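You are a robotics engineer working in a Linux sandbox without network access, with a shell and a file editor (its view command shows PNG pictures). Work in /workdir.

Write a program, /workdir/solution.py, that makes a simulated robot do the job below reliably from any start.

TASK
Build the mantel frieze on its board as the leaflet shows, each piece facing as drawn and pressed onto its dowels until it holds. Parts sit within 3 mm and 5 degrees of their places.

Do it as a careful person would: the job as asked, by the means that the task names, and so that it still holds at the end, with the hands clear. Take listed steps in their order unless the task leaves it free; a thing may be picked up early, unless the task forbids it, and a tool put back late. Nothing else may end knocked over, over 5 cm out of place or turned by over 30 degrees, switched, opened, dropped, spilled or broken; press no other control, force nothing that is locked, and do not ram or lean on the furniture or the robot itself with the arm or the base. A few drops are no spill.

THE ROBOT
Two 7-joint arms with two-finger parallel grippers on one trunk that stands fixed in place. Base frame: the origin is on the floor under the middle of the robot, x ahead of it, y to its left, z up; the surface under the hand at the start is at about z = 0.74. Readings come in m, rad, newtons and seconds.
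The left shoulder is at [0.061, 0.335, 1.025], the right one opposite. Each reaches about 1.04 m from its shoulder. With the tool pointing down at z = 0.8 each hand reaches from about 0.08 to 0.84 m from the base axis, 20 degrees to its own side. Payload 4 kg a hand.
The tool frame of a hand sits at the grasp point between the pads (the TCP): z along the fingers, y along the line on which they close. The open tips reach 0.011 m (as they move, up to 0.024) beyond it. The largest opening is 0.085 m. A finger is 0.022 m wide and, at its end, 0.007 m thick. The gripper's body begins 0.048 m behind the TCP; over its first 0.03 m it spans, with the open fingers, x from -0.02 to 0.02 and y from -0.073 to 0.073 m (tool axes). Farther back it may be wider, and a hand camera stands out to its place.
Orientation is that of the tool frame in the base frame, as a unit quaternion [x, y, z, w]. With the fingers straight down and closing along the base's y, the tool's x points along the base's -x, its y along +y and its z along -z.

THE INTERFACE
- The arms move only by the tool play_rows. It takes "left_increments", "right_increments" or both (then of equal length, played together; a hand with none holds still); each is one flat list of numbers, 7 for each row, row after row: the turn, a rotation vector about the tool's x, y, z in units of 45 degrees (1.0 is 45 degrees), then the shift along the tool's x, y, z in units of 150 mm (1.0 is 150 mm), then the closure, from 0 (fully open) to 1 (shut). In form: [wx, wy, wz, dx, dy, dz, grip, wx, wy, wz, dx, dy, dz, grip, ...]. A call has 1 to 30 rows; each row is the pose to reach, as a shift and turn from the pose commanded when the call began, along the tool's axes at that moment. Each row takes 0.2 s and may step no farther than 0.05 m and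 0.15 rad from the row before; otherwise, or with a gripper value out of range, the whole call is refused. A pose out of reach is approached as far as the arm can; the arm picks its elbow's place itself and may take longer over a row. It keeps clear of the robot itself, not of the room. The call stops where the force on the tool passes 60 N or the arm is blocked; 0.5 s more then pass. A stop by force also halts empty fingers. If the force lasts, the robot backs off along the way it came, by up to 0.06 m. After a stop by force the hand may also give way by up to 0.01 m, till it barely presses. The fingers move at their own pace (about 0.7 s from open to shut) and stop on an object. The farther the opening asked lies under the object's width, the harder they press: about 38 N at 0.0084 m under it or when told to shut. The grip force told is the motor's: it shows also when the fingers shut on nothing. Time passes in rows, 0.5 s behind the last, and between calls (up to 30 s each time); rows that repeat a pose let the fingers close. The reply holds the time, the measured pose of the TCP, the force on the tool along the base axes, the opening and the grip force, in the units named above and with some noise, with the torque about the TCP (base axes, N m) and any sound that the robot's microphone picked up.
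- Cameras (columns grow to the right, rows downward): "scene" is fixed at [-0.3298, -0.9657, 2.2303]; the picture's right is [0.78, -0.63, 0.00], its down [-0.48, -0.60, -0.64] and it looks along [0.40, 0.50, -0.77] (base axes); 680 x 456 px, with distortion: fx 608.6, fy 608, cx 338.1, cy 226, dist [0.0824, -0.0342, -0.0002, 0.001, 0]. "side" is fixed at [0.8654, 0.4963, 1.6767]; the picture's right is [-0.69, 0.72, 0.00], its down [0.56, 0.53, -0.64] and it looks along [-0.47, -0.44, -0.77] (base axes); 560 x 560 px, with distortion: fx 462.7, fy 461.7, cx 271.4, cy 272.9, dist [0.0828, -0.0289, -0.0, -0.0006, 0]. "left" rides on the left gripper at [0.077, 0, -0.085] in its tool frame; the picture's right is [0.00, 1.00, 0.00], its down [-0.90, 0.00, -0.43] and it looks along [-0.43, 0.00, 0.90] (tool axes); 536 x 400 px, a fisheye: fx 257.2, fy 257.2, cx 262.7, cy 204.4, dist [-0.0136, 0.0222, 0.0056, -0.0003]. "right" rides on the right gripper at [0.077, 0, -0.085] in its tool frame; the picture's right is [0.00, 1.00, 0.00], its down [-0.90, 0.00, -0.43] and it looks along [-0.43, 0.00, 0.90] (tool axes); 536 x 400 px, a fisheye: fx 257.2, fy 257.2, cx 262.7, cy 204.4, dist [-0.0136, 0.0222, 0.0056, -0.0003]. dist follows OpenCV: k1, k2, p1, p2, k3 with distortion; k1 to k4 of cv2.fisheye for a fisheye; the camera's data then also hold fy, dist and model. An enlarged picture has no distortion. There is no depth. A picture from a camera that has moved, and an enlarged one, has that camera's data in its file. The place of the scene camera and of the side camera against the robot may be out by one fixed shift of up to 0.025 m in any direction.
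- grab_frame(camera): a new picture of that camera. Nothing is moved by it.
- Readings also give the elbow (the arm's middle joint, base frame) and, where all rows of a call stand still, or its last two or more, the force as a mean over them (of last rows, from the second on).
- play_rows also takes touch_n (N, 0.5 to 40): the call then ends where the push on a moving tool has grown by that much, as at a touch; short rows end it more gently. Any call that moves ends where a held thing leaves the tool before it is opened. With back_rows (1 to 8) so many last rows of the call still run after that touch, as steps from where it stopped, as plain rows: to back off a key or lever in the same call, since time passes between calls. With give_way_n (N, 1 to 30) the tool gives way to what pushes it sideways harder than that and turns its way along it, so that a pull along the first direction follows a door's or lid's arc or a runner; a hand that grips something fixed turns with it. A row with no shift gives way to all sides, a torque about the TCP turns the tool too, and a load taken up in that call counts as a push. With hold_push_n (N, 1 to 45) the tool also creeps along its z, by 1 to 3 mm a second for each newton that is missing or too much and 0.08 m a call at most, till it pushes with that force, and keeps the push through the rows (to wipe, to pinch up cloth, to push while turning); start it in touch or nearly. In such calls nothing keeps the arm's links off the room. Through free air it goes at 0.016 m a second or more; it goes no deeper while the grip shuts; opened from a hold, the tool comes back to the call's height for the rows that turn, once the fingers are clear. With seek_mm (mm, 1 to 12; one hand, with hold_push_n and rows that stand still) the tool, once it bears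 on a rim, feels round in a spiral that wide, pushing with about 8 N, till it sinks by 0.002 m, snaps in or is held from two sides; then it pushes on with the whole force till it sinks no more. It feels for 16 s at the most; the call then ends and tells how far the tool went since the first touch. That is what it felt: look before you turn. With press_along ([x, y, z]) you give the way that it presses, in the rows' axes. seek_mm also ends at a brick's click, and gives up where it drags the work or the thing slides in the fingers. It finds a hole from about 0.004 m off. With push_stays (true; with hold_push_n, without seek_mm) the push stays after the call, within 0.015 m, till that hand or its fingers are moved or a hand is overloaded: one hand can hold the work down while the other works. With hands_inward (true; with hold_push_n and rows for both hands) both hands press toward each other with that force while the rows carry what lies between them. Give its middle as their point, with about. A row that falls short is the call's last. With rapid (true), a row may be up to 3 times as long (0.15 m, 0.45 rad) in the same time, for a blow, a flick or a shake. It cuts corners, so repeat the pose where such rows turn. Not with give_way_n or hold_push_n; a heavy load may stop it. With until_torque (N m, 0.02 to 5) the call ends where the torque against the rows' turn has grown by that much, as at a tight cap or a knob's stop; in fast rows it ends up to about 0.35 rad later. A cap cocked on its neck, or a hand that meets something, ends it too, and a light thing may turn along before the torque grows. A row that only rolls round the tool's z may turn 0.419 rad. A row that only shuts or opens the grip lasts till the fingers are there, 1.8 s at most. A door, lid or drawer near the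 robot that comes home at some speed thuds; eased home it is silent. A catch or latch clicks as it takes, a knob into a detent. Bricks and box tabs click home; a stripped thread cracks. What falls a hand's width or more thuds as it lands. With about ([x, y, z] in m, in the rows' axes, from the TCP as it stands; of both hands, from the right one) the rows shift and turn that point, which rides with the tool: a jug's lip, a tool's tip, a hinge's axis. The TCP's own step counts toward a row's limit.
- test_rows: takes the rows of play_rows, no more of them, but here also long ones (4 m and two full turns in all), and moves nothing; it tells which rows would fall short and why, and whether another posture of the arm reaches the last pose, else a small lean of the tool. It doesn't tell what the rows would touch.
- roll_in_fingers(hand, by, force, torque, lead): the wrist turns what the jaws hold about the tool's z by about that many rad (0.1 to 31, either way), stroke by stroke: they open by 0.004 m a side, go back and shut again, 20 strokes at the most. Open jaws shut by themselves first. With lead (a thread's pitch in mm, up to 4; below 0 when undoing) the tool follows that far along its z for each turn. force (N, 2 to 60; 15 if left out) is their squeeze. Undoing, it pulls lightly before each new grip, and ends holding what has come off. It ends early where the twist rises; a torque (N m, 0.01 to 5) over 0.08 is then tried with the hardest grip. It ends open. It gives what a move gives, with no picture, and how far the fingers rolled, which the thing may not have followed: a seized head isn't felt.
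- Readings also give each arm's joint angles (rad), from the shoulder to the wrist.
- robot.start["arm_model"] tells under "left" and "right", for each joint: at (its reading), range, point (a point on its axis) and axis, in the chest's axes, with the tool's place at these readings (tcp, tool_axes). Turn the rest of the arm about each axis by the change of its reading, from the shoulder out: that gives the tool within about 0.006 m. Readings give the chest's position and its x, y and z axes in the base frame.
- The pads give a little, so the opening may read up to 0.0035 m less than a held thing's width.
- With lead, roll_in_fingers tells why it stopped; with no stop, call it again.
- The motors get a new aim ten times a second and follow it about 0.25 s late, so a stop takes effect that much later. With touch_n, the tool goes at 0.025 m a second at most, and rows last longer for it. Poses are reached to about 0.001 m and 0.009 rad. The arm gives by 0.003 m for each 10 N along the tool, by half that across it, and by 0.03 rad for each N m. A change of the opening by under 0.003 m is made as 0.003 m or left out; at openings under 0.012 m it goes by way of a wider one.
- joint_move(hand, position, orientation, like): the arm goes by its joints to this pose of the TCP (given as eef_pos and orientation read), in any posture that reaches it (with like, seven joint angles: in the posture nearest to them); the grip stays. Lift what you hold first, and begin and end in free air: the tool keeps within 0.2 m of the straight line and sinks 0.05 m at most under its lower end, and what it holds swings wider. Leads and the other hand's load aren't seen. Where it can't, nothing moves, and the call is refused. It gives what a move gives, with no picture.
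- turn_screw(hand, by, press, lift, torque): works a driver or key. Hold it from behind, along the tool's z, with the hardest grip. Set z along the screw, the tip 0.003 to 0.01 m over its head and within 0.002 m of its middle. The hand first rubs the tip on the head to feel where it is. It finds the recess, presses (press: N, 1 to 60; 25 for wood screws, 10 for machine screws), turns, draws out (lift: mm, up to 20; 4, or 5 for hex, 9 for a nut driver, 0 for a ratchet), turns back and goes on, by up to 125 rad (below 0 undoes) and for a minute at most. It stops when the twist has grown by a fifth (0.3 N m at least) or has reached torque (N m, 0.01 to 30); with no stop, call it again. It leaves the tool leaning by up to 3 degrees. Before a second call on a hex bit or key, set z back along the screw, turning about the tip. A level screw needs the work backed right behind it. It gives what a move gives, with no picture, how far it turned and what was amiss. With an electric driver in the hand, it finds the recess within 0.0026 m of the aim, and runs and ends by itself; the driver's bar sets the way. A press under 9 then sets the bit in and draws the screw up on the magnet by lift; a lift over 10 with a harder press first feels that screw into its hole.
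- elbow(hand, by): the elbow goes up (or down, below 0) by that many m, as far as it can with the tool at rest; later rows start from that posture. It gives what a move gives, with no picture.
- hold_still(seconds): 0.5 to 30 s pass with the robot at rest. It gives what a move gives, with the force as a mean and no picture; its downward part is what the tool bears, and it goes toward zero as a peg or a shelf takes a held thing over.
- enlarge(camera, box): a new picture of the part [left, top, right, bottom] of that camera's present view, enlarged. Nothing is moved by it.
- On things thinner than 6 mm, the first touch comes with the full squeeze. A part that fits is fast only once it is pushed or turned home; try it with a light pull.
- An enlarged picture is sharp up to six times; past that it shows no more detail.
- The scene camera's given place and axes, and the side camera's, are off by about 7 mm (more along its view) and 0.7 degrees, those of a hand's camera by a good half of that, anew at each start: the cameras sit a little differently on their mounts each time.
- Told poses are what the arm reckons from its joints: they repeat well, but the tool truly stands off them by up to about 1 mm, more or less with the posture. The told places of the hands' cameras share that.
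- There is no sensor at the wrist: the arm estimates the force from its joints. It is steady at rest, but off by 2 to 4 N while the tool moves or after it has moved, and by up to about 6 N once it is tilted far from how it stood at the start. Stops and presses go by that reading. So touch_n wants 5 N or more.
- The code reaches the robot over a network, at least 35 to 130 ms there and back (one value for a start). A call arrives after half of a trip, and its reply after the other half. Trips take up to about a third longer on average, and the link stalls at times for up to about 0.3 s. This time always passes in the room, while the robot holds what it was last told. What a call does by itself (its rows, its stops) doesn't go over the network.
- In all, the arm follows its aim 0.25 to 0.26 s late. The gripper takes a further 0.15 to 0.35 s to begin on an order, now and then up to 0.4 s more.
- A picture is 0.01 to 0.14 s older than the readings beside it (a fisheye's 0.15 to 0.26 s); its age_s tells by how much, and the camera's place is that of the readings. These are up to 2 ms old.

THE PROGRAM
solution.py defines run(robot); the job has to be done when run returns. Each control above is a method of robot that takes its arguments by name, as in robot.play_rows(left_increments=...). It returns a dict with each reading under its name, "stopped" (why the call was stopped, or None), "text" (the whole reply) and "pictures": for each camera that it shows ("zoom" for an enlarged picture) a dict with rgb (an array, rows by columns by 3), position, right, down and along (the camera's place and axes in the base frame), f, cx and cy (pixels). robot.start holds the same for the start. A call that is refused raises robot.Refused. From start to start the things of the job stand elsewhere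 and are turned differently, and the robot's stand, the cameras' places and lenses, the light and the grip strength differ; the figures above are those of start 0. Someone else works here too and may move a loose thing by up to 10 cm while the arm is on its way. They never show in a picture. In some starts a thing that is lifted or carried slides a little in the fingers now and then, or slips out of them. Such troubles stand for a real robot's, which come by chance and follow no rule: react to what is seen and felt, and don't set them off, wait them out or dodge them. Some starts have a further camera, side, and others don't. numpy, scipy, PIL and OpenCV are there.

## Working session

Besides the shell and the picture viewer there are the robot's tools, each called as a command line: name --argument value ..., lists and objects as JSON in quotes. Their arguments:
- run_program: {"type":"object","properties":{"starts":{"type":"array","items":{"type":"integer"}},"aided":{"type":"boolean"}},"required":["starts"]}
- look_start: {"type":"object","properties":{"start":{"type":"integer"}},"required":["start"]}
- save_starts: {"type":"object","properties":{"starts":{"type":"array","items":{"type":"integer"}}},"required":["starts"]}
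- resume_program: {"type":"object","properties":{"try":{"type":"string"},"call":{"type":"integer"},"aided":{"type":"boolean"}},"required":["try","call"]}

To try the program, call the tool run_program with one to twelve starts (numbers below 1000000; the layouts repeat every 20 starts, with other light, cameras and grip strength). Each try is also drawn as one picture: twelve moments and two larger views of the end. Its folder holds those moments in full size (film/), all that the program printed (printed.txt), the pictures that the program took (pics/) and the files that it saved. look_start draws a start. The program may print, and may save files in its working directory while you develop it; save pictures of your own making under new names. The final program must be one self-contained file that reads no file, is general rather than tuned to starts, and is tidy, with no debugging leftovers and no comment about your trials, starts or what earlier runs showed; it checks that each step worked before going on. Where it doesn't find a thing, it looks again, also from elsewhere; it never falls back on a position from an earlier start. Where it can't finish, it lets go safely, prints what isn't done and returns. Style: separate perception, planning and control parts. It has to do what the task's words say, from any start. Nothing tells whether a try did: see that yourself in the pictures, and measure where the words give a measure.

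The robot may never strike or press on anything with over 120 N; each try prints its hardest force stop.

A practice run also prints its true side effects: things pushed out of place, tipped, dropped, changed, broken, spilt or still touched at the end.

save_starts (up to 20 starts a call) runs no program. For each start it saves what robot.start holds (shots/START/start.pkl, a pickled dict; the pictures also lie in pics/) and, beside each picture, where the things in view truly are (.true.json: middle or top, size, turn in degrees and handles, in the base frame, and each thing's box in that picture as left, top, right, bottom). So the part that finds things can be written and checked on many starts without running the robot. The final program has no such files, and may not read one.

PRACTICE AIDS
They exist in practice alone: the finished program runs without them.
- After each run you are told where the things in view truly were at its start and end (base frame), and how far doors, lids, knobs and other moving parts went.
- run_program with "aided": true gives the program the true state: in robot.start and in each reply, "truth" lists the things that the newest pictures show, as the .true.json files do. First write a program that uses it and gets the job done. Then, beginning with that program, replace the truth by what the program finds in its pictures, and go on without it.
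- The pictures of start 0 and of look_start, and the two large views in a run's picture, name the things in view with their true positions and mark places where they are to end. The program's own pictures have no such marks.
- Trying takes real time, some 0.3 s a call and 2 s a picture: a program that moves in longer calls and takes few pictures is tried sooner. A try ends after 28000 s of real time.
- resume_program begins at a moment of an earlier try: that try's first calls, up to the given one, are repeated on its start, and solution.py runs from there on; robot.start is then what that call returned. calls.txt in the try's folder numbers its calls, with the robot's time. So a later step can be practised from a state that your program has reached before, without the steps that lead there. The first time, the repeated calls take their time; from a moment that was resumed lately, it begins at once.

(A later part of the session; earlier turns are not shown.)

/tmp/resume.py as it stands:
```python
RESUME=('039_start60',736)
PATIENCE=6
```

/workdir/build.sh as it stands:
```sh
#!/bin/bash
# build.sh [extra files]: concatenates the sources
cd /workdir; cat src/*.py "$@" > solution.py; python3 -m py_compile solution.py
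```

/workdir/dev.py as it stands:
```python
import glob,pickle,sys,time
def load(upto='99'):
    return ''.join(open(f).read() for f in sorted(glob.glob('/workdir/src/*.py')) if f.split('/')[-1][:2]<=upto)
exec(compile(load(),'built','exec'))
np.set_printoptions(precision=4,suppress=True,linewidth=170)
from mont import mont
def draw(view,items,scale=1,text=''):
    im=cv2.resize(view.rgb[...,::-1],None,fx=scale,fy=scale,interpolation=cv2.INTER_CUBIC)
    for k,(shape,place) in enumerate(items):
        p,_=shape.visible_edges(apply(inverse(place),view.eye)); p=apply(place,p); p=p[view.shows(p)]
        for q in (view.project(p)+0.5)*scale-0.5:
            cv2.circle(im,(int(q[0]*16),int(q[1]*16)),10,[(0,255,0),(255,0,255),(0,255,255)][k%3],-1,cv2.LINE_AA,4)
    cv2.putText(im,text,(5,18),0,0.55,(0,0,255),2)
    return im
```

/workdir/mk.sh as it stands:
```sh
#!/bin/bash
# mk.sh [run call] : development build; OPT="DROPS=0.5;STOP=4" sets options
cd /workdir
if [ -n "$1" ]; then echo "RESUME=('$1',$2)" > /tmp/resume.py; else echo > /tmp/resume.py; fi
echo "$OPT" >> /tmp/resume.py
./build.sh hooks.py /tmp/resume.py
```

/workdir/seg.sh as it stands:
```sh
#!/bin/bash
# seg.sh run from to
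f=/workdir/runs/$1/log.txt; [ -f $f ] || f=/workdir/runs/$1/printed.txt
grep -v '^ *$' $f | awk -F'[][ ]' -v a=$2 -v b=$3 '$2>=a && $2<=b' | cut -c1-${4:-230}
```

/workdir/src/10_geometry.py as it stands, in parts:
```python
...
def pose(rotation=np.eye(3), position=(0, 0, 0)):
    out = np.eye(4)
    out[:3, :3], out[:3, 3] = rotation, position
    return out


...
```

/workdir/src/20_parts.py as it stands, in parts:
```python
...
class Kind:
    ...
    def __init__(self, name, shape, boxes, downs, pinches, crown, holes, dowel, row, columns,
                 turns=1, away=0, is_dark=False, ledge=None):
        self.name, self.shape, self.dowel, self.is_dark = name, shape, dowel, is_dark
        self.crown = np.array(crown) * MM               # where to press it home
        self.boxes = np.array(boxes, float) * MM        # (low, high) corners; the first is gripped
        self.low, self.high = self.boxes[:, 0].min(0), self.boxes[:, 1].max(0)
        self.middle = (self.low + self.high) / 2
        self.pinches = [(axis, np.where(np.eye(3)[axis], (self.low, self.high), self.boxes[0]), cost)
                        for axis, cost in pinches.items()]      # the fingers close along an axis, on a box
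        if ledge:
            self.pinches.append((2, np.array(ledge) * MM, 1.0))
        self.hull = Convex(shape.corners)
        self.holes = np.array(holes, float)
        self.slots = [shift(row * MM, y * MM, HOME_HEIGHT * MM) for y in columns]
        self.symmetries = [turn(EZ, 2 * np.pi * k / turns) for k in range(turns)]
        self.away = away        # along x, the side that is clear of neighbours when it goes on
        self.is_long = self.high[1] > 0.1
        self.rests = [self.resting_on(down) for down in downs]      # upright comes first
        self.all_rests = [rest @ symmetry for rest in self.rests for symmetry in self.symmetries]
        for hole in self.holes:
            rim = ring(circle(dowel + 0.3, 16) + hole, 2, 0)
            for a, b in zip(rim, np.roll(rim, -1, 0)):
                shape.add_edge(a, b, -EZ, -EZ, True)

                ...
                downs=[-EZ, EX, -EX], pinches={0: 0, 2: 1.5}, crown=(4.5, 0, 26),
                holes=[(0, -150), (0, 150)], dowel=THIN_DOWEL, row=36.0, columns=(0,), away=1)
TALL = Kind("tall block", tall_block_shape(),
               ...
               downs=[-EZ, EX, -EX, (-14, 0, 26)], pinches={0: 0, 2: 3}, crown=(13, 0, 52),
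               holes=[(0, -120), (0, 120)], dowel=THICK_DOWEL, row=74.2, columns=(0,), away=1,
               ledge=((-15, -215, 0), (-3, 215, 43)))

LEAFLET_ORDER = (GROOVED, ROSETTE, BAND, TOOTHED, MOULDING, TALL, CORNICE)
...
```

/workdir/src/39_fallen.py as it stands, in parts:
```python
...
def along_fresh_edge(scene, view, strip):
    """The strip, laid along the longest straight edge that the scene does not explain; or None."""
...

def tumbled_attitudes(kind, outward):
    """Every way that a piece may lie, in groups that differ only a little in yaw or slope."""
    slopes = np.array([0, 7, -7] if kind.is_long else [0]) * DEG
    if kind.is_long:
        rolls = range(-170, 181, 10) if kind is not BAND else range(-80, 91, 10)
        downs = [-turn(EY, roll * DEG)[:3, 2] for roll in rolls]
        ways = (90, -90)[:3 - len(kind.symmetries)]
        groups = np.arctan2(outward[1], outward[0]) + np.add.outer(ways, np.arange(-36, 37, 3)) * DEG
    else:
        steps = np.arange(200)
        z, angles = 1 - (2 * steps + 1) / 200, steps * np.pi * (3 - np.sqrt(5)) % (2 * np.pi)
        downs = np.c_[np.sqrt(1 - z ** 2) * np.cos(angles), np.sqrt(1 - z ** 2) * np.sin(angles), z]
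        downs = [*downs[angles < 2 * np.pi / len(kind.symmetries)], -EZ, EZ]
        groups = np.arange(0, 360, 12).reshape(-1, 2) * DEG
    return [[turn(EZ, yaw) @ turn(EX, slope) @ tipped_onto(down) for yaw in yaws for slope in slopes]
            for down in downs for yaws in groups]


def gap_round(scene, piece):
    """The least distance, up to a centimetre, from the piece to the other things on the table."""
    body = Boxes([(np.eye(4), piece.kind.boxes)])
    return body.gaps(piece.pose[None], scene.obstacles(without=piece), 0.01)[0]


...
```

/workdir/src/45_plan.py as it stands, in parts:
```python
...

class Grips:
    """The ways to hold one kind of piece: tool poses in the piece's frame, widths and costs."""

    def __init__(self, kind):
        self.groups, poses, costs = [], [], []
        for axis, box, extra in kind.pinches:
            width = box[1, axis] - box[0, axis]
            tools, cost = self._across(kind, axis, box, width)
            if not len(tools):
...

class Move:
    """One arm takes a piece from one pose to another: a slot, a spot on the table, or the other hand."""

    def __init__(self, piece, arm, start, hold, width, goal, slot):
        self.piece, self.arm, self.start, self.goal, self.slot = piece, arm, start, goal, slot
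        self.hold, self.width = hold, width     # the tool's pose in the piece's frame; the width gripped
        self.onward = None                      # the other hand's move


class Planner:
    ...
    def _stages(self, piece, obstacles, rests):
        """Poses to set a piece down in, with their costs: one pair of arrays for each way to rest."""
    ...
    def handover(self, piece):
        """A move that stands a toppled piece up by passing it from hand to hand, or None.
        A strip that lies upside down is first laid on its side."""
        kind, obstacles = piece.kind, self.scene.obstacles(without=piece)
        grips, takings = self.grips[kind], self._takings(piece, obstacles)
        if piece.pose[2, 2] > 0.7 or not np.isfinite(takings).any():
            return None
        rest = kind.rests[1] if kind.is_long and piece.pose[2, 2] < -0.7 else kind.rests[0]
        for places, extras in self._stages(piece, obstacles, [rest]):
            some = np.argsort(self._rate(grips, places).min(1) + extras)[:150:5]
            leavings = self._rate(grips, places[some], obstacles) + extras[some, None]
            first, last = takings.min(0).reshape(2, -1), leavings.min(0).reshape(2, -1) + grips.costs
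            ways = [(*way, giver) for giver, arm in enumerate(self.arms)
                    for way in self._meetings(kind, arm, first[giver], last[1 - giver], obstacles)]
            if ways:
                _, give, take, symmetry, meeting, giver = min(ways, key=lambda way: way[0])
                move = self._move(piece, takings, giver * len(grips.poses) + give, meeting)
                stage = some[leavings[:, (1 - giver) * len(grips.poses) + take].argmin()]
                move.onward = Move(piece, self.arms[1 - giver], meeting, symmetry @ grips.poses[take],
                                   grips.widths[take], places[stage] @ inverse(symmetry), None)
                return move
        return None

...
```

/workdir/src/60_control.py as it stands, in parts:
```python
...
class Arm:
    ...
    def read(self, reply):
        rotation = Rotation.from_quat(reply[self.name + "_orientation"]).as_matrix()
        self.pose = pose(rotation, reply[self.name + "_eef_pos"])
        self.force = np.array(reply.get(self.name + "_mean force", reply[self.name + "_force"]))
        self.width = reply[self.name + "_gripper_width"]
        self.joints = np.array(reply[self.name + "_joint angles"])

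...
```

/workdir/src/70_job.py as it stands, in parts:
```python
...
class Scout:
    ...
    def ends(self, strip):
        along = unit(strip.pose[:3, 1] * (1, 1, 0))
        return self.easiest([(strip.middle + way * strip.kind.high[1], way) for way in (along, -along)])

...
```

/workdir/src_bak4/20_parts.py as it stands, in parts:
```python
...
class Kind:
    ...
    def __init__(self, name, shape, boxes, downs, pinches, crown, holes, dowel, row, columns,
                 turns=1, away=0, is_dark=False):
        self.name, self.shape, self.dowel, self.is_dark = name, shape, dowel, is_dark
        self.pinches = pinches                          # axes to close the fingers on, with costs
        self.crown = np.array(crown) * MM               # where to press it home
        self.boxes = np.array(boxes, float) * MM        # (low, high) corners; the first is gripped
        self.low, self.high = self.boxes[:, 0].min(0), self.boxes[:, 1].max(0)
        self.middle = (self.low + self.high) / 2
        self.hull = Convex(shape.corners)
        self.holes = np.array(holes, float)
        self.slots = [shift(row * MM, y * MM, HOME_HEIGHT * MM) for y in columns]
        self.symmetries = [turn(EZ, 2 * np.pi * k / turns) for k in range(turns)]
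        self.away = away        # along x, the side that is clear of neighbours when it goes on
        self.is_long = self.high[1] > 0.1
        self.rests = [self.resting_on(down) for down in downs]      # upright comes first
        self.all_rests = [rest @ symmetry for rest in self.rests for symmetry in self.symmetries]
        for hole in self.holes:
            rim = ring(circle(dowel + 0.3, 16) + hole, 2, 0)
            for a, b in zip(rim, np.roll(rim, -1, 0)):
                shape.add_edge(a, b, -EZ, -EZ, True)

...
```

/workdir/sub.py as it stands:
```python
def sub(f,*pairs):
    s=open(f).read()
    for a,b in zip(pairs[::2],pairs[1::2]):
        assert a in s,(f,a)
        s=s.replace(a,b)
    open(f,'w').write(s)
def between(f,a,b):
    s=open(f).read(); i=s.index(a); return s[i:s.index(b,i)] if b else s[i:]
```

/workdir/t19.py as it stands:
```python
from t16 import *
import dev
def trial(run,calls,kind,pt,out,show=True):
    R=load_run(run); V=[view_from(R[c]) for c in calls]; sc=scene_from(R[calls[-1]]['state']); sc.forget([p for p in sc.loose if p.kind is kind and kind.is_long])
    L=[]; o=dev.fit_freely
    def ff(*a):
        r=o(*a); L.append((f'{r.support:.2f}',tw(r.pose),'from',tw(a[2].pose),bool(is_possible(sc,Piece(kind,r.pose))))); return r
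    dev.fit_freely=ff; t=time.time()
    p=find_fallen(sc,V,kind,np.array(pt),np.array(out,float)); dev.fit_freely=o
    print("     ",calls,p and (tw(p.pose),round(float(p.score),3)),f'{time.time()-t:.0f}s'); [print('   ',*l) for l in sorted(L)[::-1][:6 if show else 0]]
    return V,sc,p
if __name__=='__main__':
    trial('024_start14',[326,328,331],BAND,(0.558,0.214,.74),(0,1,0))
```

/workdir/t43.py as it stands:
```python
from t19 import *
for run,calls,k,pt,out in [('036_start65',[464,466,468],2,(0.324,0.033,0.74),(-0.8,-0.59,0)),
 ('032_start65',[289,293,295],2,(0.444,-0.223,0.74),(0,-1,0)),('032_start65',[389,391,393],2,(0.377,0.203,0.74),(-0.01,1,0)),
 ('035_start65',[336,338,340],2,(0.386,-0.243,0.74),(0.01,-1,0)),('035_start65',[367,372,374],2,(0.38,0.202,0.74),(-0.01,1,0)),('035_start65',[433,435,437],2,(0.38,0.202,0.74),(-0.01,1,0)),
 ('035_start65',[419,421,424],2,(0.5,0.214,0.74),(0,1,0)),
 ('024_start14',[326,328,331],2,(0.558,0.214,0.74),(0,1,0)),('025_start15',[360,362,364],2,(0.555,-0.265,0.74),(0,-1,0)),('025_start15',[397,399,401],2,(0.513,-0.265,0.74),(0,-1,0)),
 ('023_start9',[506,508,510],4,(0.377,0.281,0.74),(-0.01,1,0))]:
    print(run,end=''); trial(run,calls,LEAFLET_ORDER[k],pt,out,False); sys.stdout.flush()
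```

```bash
cd /workdir; cat > ed1.py <<'E'
from sub import *
sub('src/20_parts.py',
'''                 turns=1, away=0, is_dark=False, ledge=None):
        self.name, self.shape, self.dowel, self.is_dark = name, shape, dowel, is_dark
''','''                 turns=1, away=0, is_dark=False):
        self.name, self.shape, self.dowel, self.is_dark = name, shape, dowel, is_dark
        self.pinches = pinches                          # axes to close the fingers on, with costs
''',
between('src/20_parts.py','        self.pinches = [(axis','        self.hull ='),'',
''', away=1,
               ledge=((-15, -215, 0), (-3, 215, 43)))''',', away=1)')
new=open('src/45_plan.py').read(); old=open('src_bak4/45_plan.py').read()
a,b='class Grips:','class Move:'
open('src/45_plan.py','w').write(new[:new.index(a)]+old[old.index(a):old.index(b)]+new[new.index(b):])
sub('src/45_plan.py','''        rest = kind.rests[1] if kind.is_long and piece.pose[2, 2] < -0.7 else kind.rests[0]
        for places, extras in self._stages(piece, obstacles, [rest]):
''','''        sides = [rest for rest in kind.rests[::-1] if abs(rest[2, 2]) < 0.1]
        rests = sides if kind.is_long and piece.pose[2, 2] < -0.7 else kind.rests[:1]
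        for places, extras in self._stages(piece, obstacles, rests):
''')
E
python3 ed1.py; diff -r src src_bak4 | head -150; OPT="PATIENCE=8" ./mk.sh 039_start60 736
```

```text
diff -r src/20_parts.py src_bak4/20_parts.py
159c159
<                downs=[-EZ, EX, -EX, (-14, 0, 26)], pinches={0: 0, 2: 3}, crown=(13, 0, 52),
---
>                downs=[-EZ, EX, -EX], pinches={0: 0, 2: 3}, crown=(13, 0, 52),
162a163,164
> SMALL_KINDS = tuple(kind for kind in LEAFLET_ORDER if not kind.is_long)
> LONG_KINDS = tuple(kind for kind in LEAFLET_ORDER if kind.is_long)
diff -r src/25_scene.py src_bak4/25_scene.py
52,55d51
<     def wanted(self, is_long):
<         """The kinds of strip, or of small piece, that are not yet all on the board."""
<         return [kind for kind in LEAFLET_ORDER if kind.is_long == is_long and self.free_slots(kind)]
< 
diff -r src/38_pieces.py src_bak4/38_pieces.py
81c81
<         for kind in self.scene.wanted(length > 0.16):
---
>         for kind in LONG_KINDS if length > 0.16 else SMALL_KINDS:
148c148
< def read_profile(scene, piece, end_view, views):
---
> def read_profile(piece, end_view, views, height):
151c151
<     lengthwise, height = np.arctan2(piece.pose[1, 1], piece.pose[0, 1]), scene.table_height
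---
>     lengthwise = np.arctan2(piece.pose[1, 1], piece.pose[0, 1])
155c155
<                 for kind in scene.wanted(True) for yaw in (0, np.pi) for rest in kind.rests]
---
>                 for kind in LONG_KINDS for yaw in (0, np.pi) for rest in kind.rests]
diff -r src/39_fallen.py src_bak4/39_fallen.py
81,97d80
< def along_fresh_edge(scene, view, strip):
<     """The strip, laid along the longest straight edge that the scene does not explain; or None."""
<     seen = EdgeMap(view, scene, np.r_[strip.middle[:2], scene.table_height + 0.025], 0.36)
<     strong = np.uint8((seen.edges > 0.4) & (scene.inside_table(seen.grid.points) > 0.012))
<     lines = cv2.HoughLinesP(strong, 1, 0.3 * DEG, 70, None, 0.2 / seen.CELL, 0.05 / seen.CELL)
<     columns, rows = np.reshape([] if lines is None else lines, (-1, 2, 2)).astype(int).transpose(2, 0, 1)
<     edges = [ends for ends in seen.grid.points[rows, columns]
<              if all(other.distance_to(ends).max() > 0.02 for other in scene.pieces)]
<     if not edges:
<         return None
<     start, end = max(edges, key=lambda ends: np.linalg.norm(ends[1] - ends[0]))
<     along, half = unit(end - start), strip.kind.high[1]
<     middle = start + along * np.clip((strip.middle - start) @ along, (end - start) @ along - half, half)
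<     lying = shift(*middle) @ turn(EZ, np.arctan2(-along[0], along[1]))
<     return Piece(strip.kind, lying @ shift(*-strip.kind.middle))
< 
< 
102,103c85
<         rolls = range(-170, 181, 10) if kind is not BAND else range(-80, 91, 10)
<         downs = [-turn(EY, roll * DEG)[:3, 2] for roll in rolls]
---
>         downs = [-turn(EY, roll * DEG)[:3, 2] for roll in range(-130, 131, 10)]
151,152c133
<     highest, guesses = 57 if kind is CORNICE else 41, []
<     heights = maps[0].grid.height - centre[2] + np.arange(-20, highest, 4) * MM
---
>     heights, guesses = maps[0].grid.height - centre[2] + np.arange(-20, 41, 4) * MM, []
diff -r src/45_plan.py src_bak4/45_plan.py
133,137d132
<     def _rolls(self, grips, places):
<         """The wrist's roll for each arm and grip at each of these poses."""
<         tools = np.array(places)[:, None] @ grips.poses
<         return np.concatenate([arm.reach.posture(tools)[3] for arm in self.arms], 1)
< 
236c231,232
<         cost = (first + last).min()
---
>         direct = (first + last).argmin()
>         cost = first[direct] + last[direct]
248,252c244
<         spins = (self._rolls(grips, piece.pose @ kind.symmetries)[:, None]
<                  - self._rolls(grips, [end for end, _ in ends]))
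<         costs = takings[:, None] + at_end + (0.3 if kind.is_long else 0.1) * np.abs(spins)
<         _, end, choice = np.unravel_index(costs.argmin(), costs.shape)
<         return self._move(piece, costs[:, end], choice, *ends[end])
---
>         return self._move(piece, takings, direct, *ends[at_end[:, direct].argmin()])
297,299c289,290
<         sides = [rest for rest in kind.rests[::-1] if abs(rest[2, 2]) < 0.1]
<         rests = sides if kind.is_long and piece.pose[2, 2] < -0.7 else kind.rests[:1]
<         for places, extras in self._stages(piece, obstacles, rests):
---
>         rest = kind.rests[1] if kind.is_long and piece.pose[2, 2] < -0.7 else kind.rests[0]
>         for places, extras in self._stages(piece, obstacles, [rest]):
diff -r src/70_job.py src_bak4/70_job.py
41,48c41,47
<         for reach in distance * np.array([1, 1.4, 2]):
<             choices = [(*self.planner.viewpoint(arm, target, reach, sight, **wishes), arm) for arm in arms]
<             _, tool, arm = min(choices, key=lambda choice: choice[0])
<             if tool is not None:
<                 self.make_ready(arm)
<                 self.go(arm, tool, 0.02)
<                 return arm
<         raise Setback("there is no pose to look from")
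---
>         choices = [(*self.planner.viewpoint(arm, target, distance, sight, **wishes), arm) for arm in arms]
>         _, tool, arm = min(choices, key=lambda choice: choice[0])
>         if tool is None:
>             raise Setback("there is no pose to look from")
>         self.make_ready(arm)
>         self.go(arm, tool, 0.02)
>         return arm
158c157
<             if read_profile(self.scene, strip, self.look_aslant(*end), [view]) > 0.9:
---
>             if read_profile(strip, self.look_aslant(*end), [view], self.scene.table_height) > 0.9:
173c172
<         if any(scene.surplus(kind) < 0 for kind in scene.wanted(True)):
---
>         if any(scene.surplus(kind) < 0 for kind in LONG_KINDS):
202,203c201
<         guesses = filter(None, [*strips[:1], along_fresh_edge(scene, view, lost), lost])
<         for end, outward in (end for guess in list(guesses)[:2] for end in self.ends(guess)):
---
>         for end, outward in self.ends((strips or [lost])[0]):
591,594c589,592
<         piece, self.piece = self.piece, None
<         if piece and piece.slot is None:
<             self.focus = piece.middle
<             self.scout.seek(piece)
---
>         if self.piece and self.piece.slot is None:
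>             self.focus = self.piece.middle
>             self.scout.seek(self.piece)
>         self.piece = None
```

resume_program --try "039_start60" --call 736

```text
start 60: the program ran to its end; ended at 1785 s after 122 calls; force stops 0; side effects: none; picture: runs/042_start60/film.png
truly, at the start (base frame, m): grooved block middle [0.431, 0.452, 0.748], turned 136.0 degrees; grooved block middle [0.504, 0.3, 0.748], turned -140.0 degrees; grooved block middle [0.604, 0.337, 0.748], turned 129.0 degrees; grooved block middle [0.641, 0.247, 0.748], turned 71.0 degrees; round rosette middle [0.4, 0.275, 0.747], turned -64.0 degrees; round rosette middle [0.327, 0.229, 0.747], turned 8.0 degrees; round rosette middle [0.354, 0.353, 0.747], turned -95.0 degrees; dark flat band middle [0.314, -0.102, 0.751], turned -86.0 degrees; toothed strip middle [0.403, -0.549, 0.748], turned -167.0 degrees; toothed strip middle [0.606, -0.428, 0.748], turned 157.0 degrees; toothed strip middle [0.514, -0.381, 0.748], turned 69.0 degrees; toothed strip middle [0.509, -0.468, 0.748], turned 102.0 degrees; rounded moulding middle [0.364, -0.044, 0.753], turned -89.0 degrees; tall block middle [0.71, -0.381, 0.747], turned 68.0 degrees; tall block middle [0.415, -0.344, 0.747], turned 162.0 degrees; tall block middle [0.403, -0.448, 0.747], turned -140.0 degrees
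truly, at the end (base frame, m): grooved block middle [0.552, -0.23, 0.767], turned -90.0 degrees; grooved block middle [0.552, -0.11, 0.767], turned -90.0 degrees; grooved block middle [0.552, 0.01, 0.767], turned -90.0 degrees; grooved block middle [0.552, 0.13, 0.767], turned -90.0 degrees; round rosette middle [0.552, -0.05, 0.765], turned -63.0 degrees; round rosette middle [0.552, -0.17, 0.765], turned 35.0 degrees; round rosette middle [0.552, 0.07, 0.765], turned 23.0 degrees; dark flat band middle [0.509, -0.05, 0.769], turned 90.0 degrees; toothed strip middle [0.49, -0.23, 0.766], turned -90.0 degrees; toothed strip middle [0.49, -0.11, 0.766], turned -90.0 degrees; toothed strip middle [0.49, 0.13, 0.766], turned -90.0 degrees; toothed strip middle [0.49, 0.01, 0.766], turned -90.0 degrees; rounded moulding middle [0.596, -0.05, 0.771], turned -90.0 degrees; tall block middle [0.611, -0.23, 0.775], turned 90.0 degrees; tall block middle [0.611, 0.01, 0.775], turned -90.0 degrees; tall block middle [0.611, 0.13, 0.775], turned 90.0 degrees
153s END 18 hold; [] slides [] stuck []
```

```bash
cd /workdir; ./seg.sh 042_start60 668 990 200
```

```text
[736 1514s 2] == checkpoint cornice
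[738 1519s 5] refresh [0, 0, 0, 0, 0, 0, 1] corn3(0.376,-0.000,0) 1.10
[741 1525s 8] profile corn3(0.376,-0.000,0) 1.10 share 1.00
[741 1525s 16] HANDOVER corn3(0.376,-0.000,0) 1.10 ('left', 'w30/52', '526.9 16.7 928.8 70.3 -122.5 34.7', 'holds', '0.0 17.5 -0.1 11.8 11.8 -89.4', '|', '10.0 -17.1 26.0 57.1 -85.5 -85.5', 'to', '351
[744 1540s 21] track True 1.00 -0.1 -1.9 -1.1 -0.0 -0.0 0.0
[748 1546s 23]   picked w30.0 [ 0.1  1.6 -3.3]
[751 1551s 27]   held 0.92 slide -0.2 0.2 0.8 0.1 -0.1 -0.2 | at -105.7 66.8 170.1 70.5 -122.5 34.8 | 
[756 1563s 34]   both hold 0.0516 [ 3.05 -2.44 -2.95] [-0.59  1.12 -1.46]
[763 1580s 45]   held 0.98 slide 0.1 0.0 0.3 0.1 -0.0 0.2 | at -281.5 122.6 30.5 126.8 -0.2 127.3 | 
[765 1584s 47]   release 
[767 1587s 48] == checkpoint cornice
[772 1601s 55] refresh [0, 0, 0, 0, 0, 0, 1] corn2(0.376,0.073,0) 0.76
[775 1608s 58] profile corn2(0.376,0.073,-180) 0.76 share 1.00
[775 1608s 65] HANDOVER corn2(0.376,0.073,-180) 0.76 ('right', 'w52/30', '533.6 -14.1 893.1 -14.1 -49.2 -56.2', 'holds', '25.9 -13.2 26.0 61.5 -80.2 -80.2', '|', '0.0 21.4 44.1 110.4 110.4 -29.6', 'to
[780 1627s 72] track True 1.00 0.6 1.0 0.0 -0.3 -0.0 -0.1
[784 1634s 75]   picked w52.0 [-2.2 -1.7 -3.5]
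[788 1646s 82]   held 0.96 slide 0.1 -0.2 0.2 -0.0 -0.3 0.1 | at -99.2 36.4 134.6 -13.9 -49.2 -56.3 | 
[793 1658s 88]   both hold 0.03 [0.13 1.19 1.96] [ 3.76 -1.05 -6.03]
[800 1678s 100]   held 0.66 slide 0.3 0.1 -0.1 -0.0 0.2 -0.1 | at -256.1 121.5 16.0 -0.1 0.7 179.9 | 
[802 1682s 102]    ! stopped in row 7 (left hand): touch None
[802 1682s 102]   release 
[804 1684s 103] == checkpoint cornice
[809 1699s 109] refresh [0, 0, 0, 0, 0, 0, 1] corn0(0.377,0.072,180) 1.30
[813 1712s 114] profile corn0(0.377,0.072,180) 1.30 share 1.00
[813 1712s 114] MOVE cornice right w30 tilt 0/0 to [ 0.633 -0.05   0.758] slot q [-0.372  0.307  0.555]
[817 1724s 119] track True 0.56 -0.1 1.9 -0.0 0.0 0.0 -0.0
[821 1730s 121]   picked w30.0 [-0.5 -1.2 -3.5]
[826 1743s 129]   held 0.70 slide -0.4 -0.2 -0.6 -0.1 -0.2 -0.0 | at 2.2 0.9 48.0 0.4 0.0 0.1 |  B 0.8 0.4 -0.2 -0.1 0.0 -0.1 B 1.5 -0.1 0.5 0.1 0.1 -0.1
[830 1748s 132]   held 0.67 slide 0.3 -0.0 0.0 -0.1 -0.1 0.1 | at 2.0 -0.3 10.9 0.4 0.1 0.1 |  B 1.1 0.1 0.1 -0.0 0.1 -0.1 B 1.1 -0.1 0.2 0.1 0.1 -0.1
[833 1750s 135]   held 0.69 slide -0.0 0.0 -0.1 -0.2 -0.1 0.0 | at -0.1 0.3 11.0 0.4 0.2 0.1 |  B 0.7 -0.0 0.1 -0.0 0.1 -0.1 B 1.4 0.1 0.5 0.1 0.1 -0.1
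[836 1752s 137]   held 0.68 slide 0.1 -0.0 0.1 -0.1 -0.2 -0.0 | at -0.0 -0.3 10.3 -0.4 0.1 -0.2 |  B 0.7 -0.0 0.2 -0.0 0.1 -0.1 B 1.1 -0.2 0.1 0.0 0.1 -0.1
[839 1754s 140]   held 0.70 slide -0.2 0.0 -0.1 -0.0 -0.1 -0.0 | at 0.7 0.4 10.6 0.0 -0.2 -0.3 |  B 0.7 -0.0 0.2 -0.0 0.1 -0.1 B 1.2 -0.1 0.2 0.0 0.1 -0.1
[841 1757s 141]   slide   809.8:-2,-1,0
[843 1757s 143]   held 0.66 slide 0.1 -0.0 -0.1 0.0 -0.3 0.1 | at 0.1 0.2 1.1 0.2 -0.1 -0.0 |  B 0.7 0.0 0.2 -0.0 0.1 -0.1 B 1.1 -0.1 0.1 0.1 0.1 -0.1
[843 1757s 143]   release 
[855 1777s 151]    ! None snap
[856 1779s 152]   push True right tilt 0 z0 835.0  834.5:-3,-1,4 834.3:-4,-2,11 834.2:-7,-3,17 833.2:-7,-4,23
```

```bash
cd /workdir; OPT="DROPS=1;DROP_KINDS=[6];TIMES=4;WHEN=(0.15,0.75);PATIENCE=20" ./mk.sh 032_start60 668
```

```text
(no output)
```

resume_program --try "032_start60" --call 668

```text
start 60: the program ran to its end; ended at 2100 s after 255 calls; force stops 0; side effects: none; picture: runs/043_start60/film.png
truly, at the start (base frame, m): grooved block middle [0.431, 0.452, 0.748], turned 136.0 degrees; grooved block middle [0.504, 0.3, 0.748], turned -140.0 degrees; grooved block middle [0.604, 0.337, 0.748], turned 129.0 degrees; grooved block middle [0.641, 0.247, 0.748], turned 71.0 degrees; round rosette middle [0.4, 0.275, 0.747], turned -64.0 degrees; round rosette middle [0.327, 0.229, 0.747], turned 8.0 degrees; round rosette middle [0.354, 0.353, 0.747], turned -95.0 degrees; dark flat band middle [0.314, -0.102, 0.751], turned -86.0 degrees; toothed strip middle [0.403, -0.549, 0.748], turned -167.0 degrees; toothed strip middle [0.606, -0.428, 0.748], turned 157.0 degrees; toothed strip middle [0.514, -0.381, 0.748], turned 69.0 degrees; toothed strip middle [0.509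, -0.468, 0.748], turned 102.0 degrees; rounded moulding middle [0.364, -0.044, 0.753], turned -89.0 degrees; tall block middle [0.71, -0.381, 0.747], turned 68.0 degrees; tall block middle [0.415, -0.344, 0.747], turned 162.0 degrees; tall block middle [0.403, -0.448, 0.747], turned -140.0 degrees
truly, at the end (base frame, m): grooved block middle [0.552, -0.23, 0.767], turned -90.0 degrees; grooved block middle [0.552, -0.11, 0.767], turned -90.0 degrees; grooved block middle [0.552, 0.01, 0.767], turned -90.0 degrees; grooved block middle [0.552, 0.13, 0.767], turned -90.0 degrees; round rosette middle [0.552, -0.05, 0.765], turned -63.0 degrees; round rosette middle [0.552, -0.17, 0.765], turned 35.0 degrees; round rosette middle [0.552, 0.07, 0.765], turned 23.0 degrees; dark flat band middle [0.509, -0.05, 0.769], turned 90.0 degrees; toothed strip middle [0.49, -0.23, 0.766], turned -90.0 degrees; toothed strip middle [0.49, -0.11, 0.766], turned -90.0 degrees; toothed strip middle [0.49, 0.13, 0.766], turned -90.0 degrees; toothed strip middle [0.49, 0.01, 0.766], turned -90.0 degrees; rounded moulding middle [0.596, -0.05, 0.771], turned -90.0 degrees; tall block middle [0.611, -0.23, 0.775], turned 90.0 degrees; tall block middle [0.611, 0.01, 0.775], turned -90.0 degrees; tall block middle [0.611, 0.13, 0.775], turned 90.0 degrees
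725s END 18 hold; [(684, 'TEST DROP corn'), (713, 'TEST DROP corn'), (786, 'TEST DROP corn'), (869, 'TEST DROP corn')] slides [] stuck []
```

```bash
cd /workdir; ./seg.sh 043_start60 668 2000 170 | grep -v "held\|track\|release\|picked\|checkpoint\|window\|refresh \[0, 0, 0, 0, 0, 0, 0\]" | head -70
```

```text
[670 1300s 6] refresh [0, 0, 0, 0, 0, 0, 1] corn0(0.419,-0.051,-0) 1.94
[674 1315s 12] profile corn0(0.419,-0.051,-0) 1.94 share 1.00
[674 1315s 12] MOVE cornice right w30 tilt 0/0 to [ 0.633 -0.05   0.758] slot q [-0.328  0.737  0.197]
[684 1333s 20] SETBACK TEST DROP corn [55.6, 58.3]
[689 1347s 32] fresh edge corn0(0.562,-0.007,-180) 0.00
[697 1372s 103] SEARCH [691, 695, 697] 6 (0.562, -0.222, 0.765) (0.0, -1.0, 0.0) -> corn0(0.559,-0.052,-0) 0.49 ASKEW z0.799 up[ 0.05 -0.    1.  ]
[701 1413s 115] MOVE cornice right w30 tilt 1/0 to [ 0.633 -0.05   0.758] slot q [-0.572  0.29   0.281]
[713 1437s 123] SETBACK TEST DROP corn [55.6, 58.0]
[718 1451s 135] fresh edge corn0(0.561,-0.024,-177) 0.00
[727 1478s 215] SEARCH [723, 725, 727] 6 (0.572, -0.239, 0.765) (0.05, -1.0, 0.0) -> None
[737 1534s 303] SEARCH [731, 733, 737] 6 (0.551, 0.19, 0.765) (-0.05, 1.0, -0.0) -> corn2(0.541,-0.050,2) 0.38 ASKEW z0.787 up[ 1.    0.01 -0.08]
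[742 1578s 319] HANDOVER corn2(0.542,-0.050,3) 0.38 ASKEW z0.787 up[ 1.    0.   -0.08] ('left', 'w52/30', '533.6 14.1 893.1 14.1 -49.2 56.2', 'holds', '21.8 12.1 26.0 75.
[756 1614s 332]   both hold 0.03 [ 3.1  -0.98 -2.96] [ 0.89  0.84 -0.5 ]
[772 1652s 347] refresh [0, 0, 0, 0, 0, 0, 1] corn0(0.377,-0.076,-180) 1.16
[776 1664s 351] profile corn0(0.377,-0.076,-180) 1.16 share 1.00
[776 1664s 351] MOVE cornice right w30 tilt 0/0 to [ 0.633 -0.05   0.758] slot q [-0.394  0.613  0.508]
[786 1685s 358] SETBACK TEST DROP corn [59.5, 58.3]
[788 1690s 361] refresh [0, 0, 0, 0, 0, 0, 1] corn2(0.367,-0.171,-41) 0.24
[788 1690s 368] fresh edge corn0(0.426,-0.054,-39) 0.00
[797 1717s 426] SEARCH [793, 795, 797] 6 (0.507, -0.007, 0.755) (0.65, 0.76, 0.0) -> None
[811 1792s 520] SEARCH [800, 806, 811] 6 (0.228, -0.334, 0.755) (-0.65, -0.76, -0.0) -> None
[820 1841s 595] SEARCH [816, 818, 820] 6 (0.562, 0.112, 0.765) (0.63, 0.77, 0.0) -> corn2(0.451,-0.076,139) 0.42 ASKEW z0.786 up[ 0.98 -0.12  0.13]
[825 1882s 613] HANDOVER corn2(0.451,-0.076,139) 0.42 ASKEW z0.786 up[ 0.98 -0.12  0.14] ('right', 'w52/30', '533.6 -14.1 893.1 -14.1 -49.2 -56.2', 'holds', '17.9 -17.2 2
[841 1924s 634]   both hold 0.03 [0.28 1.86 3.14] [ 3.83 -1.27 -6.5 ]
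[857 1964s 654] refresh [0, 0, 0, 0, 0, 0, 1] corn0(0.376,-0.078,180) 1.39
[859 1969s 657] profile corn0(0.376,-0.078,180) 1.39 share 1.00
[859 1969s 657] MOVE cornice right w30 tilt 0/0 to [ 0.633 -0.05   0.758] slot q [-1.311  0.735 -0.761]
[869 1988s 665] SETBACK TEST DROP corn [37.6, 57.6]
[874 2002s 671] refresh [0, 0, 0, 0, 0, 0, 1] corn0(0.389,-0.074,169) 0.99
[879 2016s 677] refresh [0, 0, 0, 0, 0, 0, 1] corn0(0.389,-0.076,169) 1.28
[883 2030s 682] profile corn0(0.389,-0.076,169) 1.28 share 1.00
[883 2030s 682] MOVE cornice right w30 tilt 0/0 to [ 0.633 -0.05   0.758] slot q [-0.904  0.293 -0.15 ]
[905 2070s 709]   slide   810.2:-1,-1,1
[920 2091s 721]    ! None snap
[921 2093s 722]   push True right tilt 0 z0 834.7  834.4:-3,-2,5 834.3:-4,-3,11 834.2:-5,-3,16 834.1:-6,-3,22 833.4:-8,-5,28
```

```bash
cd /workdir; python3 - <<'E'
from sub import *
sub('src/70_job.py','''        guesses = filter(None, [*strips[:1], along_fresh_edge(scene, view, lost), lost])
        for end, outward in (end for guess in list(guesses)[:2] for end in self.ends(guess)):
''','''        guesses = filter(None, [along_fresh_edge(scene, view, lost), (strips or [lost])[0]])
        for end, outward in (end for guess in guesses for end in self.ends(guess)):
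''')
E
timeout 570 python3 t43.py
```

```text
036_start65      [464, 466, 468] None 14s
032_start65      [289, 293, 295] ('376.8 -13.2 766.5 0.5 30.6 0.5', 0.412) 15s
032_start65      [389, 391, 393] ('380.7 1.3 749.7 127.1 0.6 -127.2', 0.454) 18s
035_start65      [336, 338, 340] ('375.8 -13.4 764.4 0.0 31.7 0.4', 0.718) 16s
035_start65      [367, 372, 374] None 15s
035_start65      [433, 435, 437] ('369.9 -10.5 748.1 -103.5 0.2 -146.5', 0.433) 17s
035_start65      [419, 421, 424] None 21s
024_start14      [326, 328, 331] ('535.1 -2.0 785.4 8.6 2.0 155.6', 0.601) 23s
025_start15      [360, 362, 364] ('504.0 -50.4 758.2 -0.2 64.9 -0.0', 0.347) 25s
025_start15      [397, 399, 401] ('522.7 -50.0 767.4 0.1 -113.0 0.1', 0.376) 18s
023_start9      [506, 508, 510] ('378.5 65.8 739.1 0.1 -0.1 0.2', 0.363) 84s
```

```bash
cd /workdir; cat > t49.py <<'E'
from t19 import *
import dev
src=open('src_bak4/39_fallen.py').read(); new=dev.tumbled_attitudes
exec(src[src.index('def tumbled_attitudes'):src.index('def gap_round')],dev.__dict__); old=dev.tumbled_attitudes
for f in (old,new):
  dev.tumbled_attitudes=f
  for run,calls,k,pt,out in [('036_start65',[464,466,468],2,(0.324,0.033,0.74),(-0.8,-0.59,0)),('035_start65',[367,372,374],2,(0.38,0.202,0.74),(-0.01,1,0)),('035_start65',[433,435,437],2,(0.38,0.202,0.74),(-0.01,1,0))]:
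    print(run,end=''); trial(run,calls,LEAFLET_ORDER[k],pt,out,True); sys.stdout.flush()
E
python3 t49.py
```

```text
036_start65      [464, 466, 468] None 19s
    0.67 539.1 193.2 773.8 -9.8 -3.6 -46.7 from 540.3 193.8 770.6 -6.6 2.9 -47.5 True
    0.64 563.9 184.4 741.5 -38.5 -74.7 -33.6 from 564.9 182.0 735.7 -38.3 -72.1 -34.6 False
    0.55 562.5 204.1 785.1 -51.1 -104.6 -22.6 from 561.7 204.6 787.0 -52.7 -108.9 -21.4 True
    0.54 531.9 202.2 779.7 17.8 56.7 -45.8 from 535.4 202.0 777.8 23.3 68.5 -45.6 True
    0.52 561.7 204.1 786.1 -50.1 -105.1 -23.2 from 571.1 196.0 781.3 -51.9 -98.7 -27.2 True
    0.51 566.8 203.8 784.0 -57.1 -125.2 -14.6 from 570.1 201.0 780.6 -56.1 -118.0 -17.3 False
035_start65      [367, 372, 374] None 22s
    0.77 384.7 -11.6 754.7 102.3 -2.3 -146.4 from 383.9 -10.4 747.2 89.8 0.4 -155.5 True
    0.77 384.6 -11.7 754.6 101.8 -2.4 -146.8 from 381.3 -10.4 745.6 75.9 0.4 -162.7 True
    0.76 356.2 -0.5 734.4 -12.5 0.4 -179.1 from 359.0 -0.0 741.9 -15.6 -0.1 -178.8 False
    0.76 356.1 -3.2 734.5 -12.9 0.5 -179.1 from 355.6 -3.0 746.4 -31.2 -0.2 -176.7 False
    0.73 388.6 -7.3 756.1 -133.2 -1.8 119.5 from 389.9 -5.9 764.7 127.0 0.6 -127.0 True
    0.72 388.6 -7.4 756.0 -133.4 -1.8 119.3 from 389.7 -8.9 762.6 137.6 0.7 -115.5 True
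035_start65      [433, 435, 437] ('390.5 -10.3 756.6 150.4 0.9 -98.9', 0.246) 23s
    0.83 387.8 -8.4 755.1 -130.0 -1.5 123.4 from 379.4 -2.9 737.8 -99.9 -6.6 142.3 True
    0.83 362.2 -0.8 738.2 6.6 -0.8 -179.0 from 360.9 -1.5 737.7 0.0 0.0 -179.4 False
    0.83 356.6 -0.2 736.3 -16.1 0.4 -178.7 from 347.3 3.0 727.3 30.8 -11.4 175.8 False
    0.82 390.5 -10.3 756.6 150.4 0.9 -98.9 from 390.7 -7.4 764.5 147.2 0.7 -103.1 True
    0.81 363.5 -0.5 738.3 13.2 0.0 -178.9 from 359.0 -0.0 741.9 -15.6 -0.1 -178.8 False
    0.77 369.9 -10.5 748.1 -103.5 0.2 -146.5 from 369.6 -9.1 758.8 -115.4 -0.6 -137.6 True
036_start65      [464, 466, 468] None 14s
    0.67 539.1 193.2 773.8 -9.8 -3.6 -46.7 from 540.3 193.8 770.6 -6.6 2.9 -47.5 True
    0.64 563.9 184.4 741.5 -38.5 -74.7 -33.6 from 564.9 182.0 735.7 -38.3 -72.1 -34.6 False
    0.54 531.9 202.2 779.7 17.8 56.7 -45.8 from 535.4 202.0 777.8 23.3 68.5 -45.6 True
    0.50 539.9 213.9 781.1 22.0 64.9 -43.8 from 542.8 211.5 779.7 27.8 77.8 -44.2 True
    0.49 527.9 208.8 791.2 20.7 56.8 -40.9 from 538.8 201.3 772.1 19.0 59.2 -46.7 True
    0.44 555.7 214.5 792.1 -29.0 -64.7 -36.1 from 562.9 203.2 777.8 -34.5 -62.8 -37.1 False
035_start65      [367, 372, 374] None 16s
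    0.77 384.7 -11.6 754.7 102.3 -2.3 -146.4 from 383.9 -10.4 747.2 89.8 0.4 -155.5 True
    0.77 384.6 -11.7 754.6 101.8 -2.4 -146.8 from 381.3 -10.4 745.6 75.9 0.4 -162.7 True
    0.76 356.2 -0.5 734.4 -12.5 0.4 -179.1 from 359.0 -0.0 741.9 -15.6 -0.1 -178.8 False
    0.76 356.1 -3.2 734.5 -12.9 0.5 -179.1 from 355.6 -3.0 746.4 -31.2 -0.2 -176.7 False
    0.67 374.0 -4.6 762.6 -54.1 -0.2 -171.2 from 371.8 -4.6 760.3 -61.4 -0.3 -168.7 True
    0.66 371.4 -12.9 743.8 58.3 0.4 -169.8 from 372.4 -13.2 762.4 46.0 -10.2 -171.3 False
035_start65      [433, 435, 437] ('369.9 -10.5 748.1 -103.5 0.2 -146.5', 0.433) 18s
    0.83 387.8 -8.4 755.1 -130.0 -1.5 123.4 from 379.4 -2.9 737.8 -99.9 -6.6 142.3 True
    0.83 362.2 -0.8 738.2 6.6 -0.8 -179.0 from 360.9 -1.5 737.7 0.0 0.0 -179.4 False
    0.83 356.6 -0.2 736.3 -16.1 0.4 -178.7 from 347.3 3.0 727.3 30.8 -11.4 175.8 False
    0.81 363.5 -0.5 738.3 13.2 0.0 -178.9 from 359.0 -0.0 741.9 -15.6 -0.1 -178.8 False
    0.77 369.9 -10.5 748.1 -103.5 0.2 -146.5 from 369.6 -9.1 758.8 -115.4 -0.6 -137.6 True
    0.76 387.5 -9.3 755.8 124.0 0.7 -130.2 from 383.9 -10.4 747.2 89.8 0.4 -155.5 True
```

```bash
cd /workdir; ./mk.sh; tail -3 solution.py
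```

```text
    print(f'{time.time()-T0:.0f}s END',sum(p.holds for p in JOB.scene.pieces),'hold;',SETBACKS,'slides',SLIDES,'stuck',STUCK)
```

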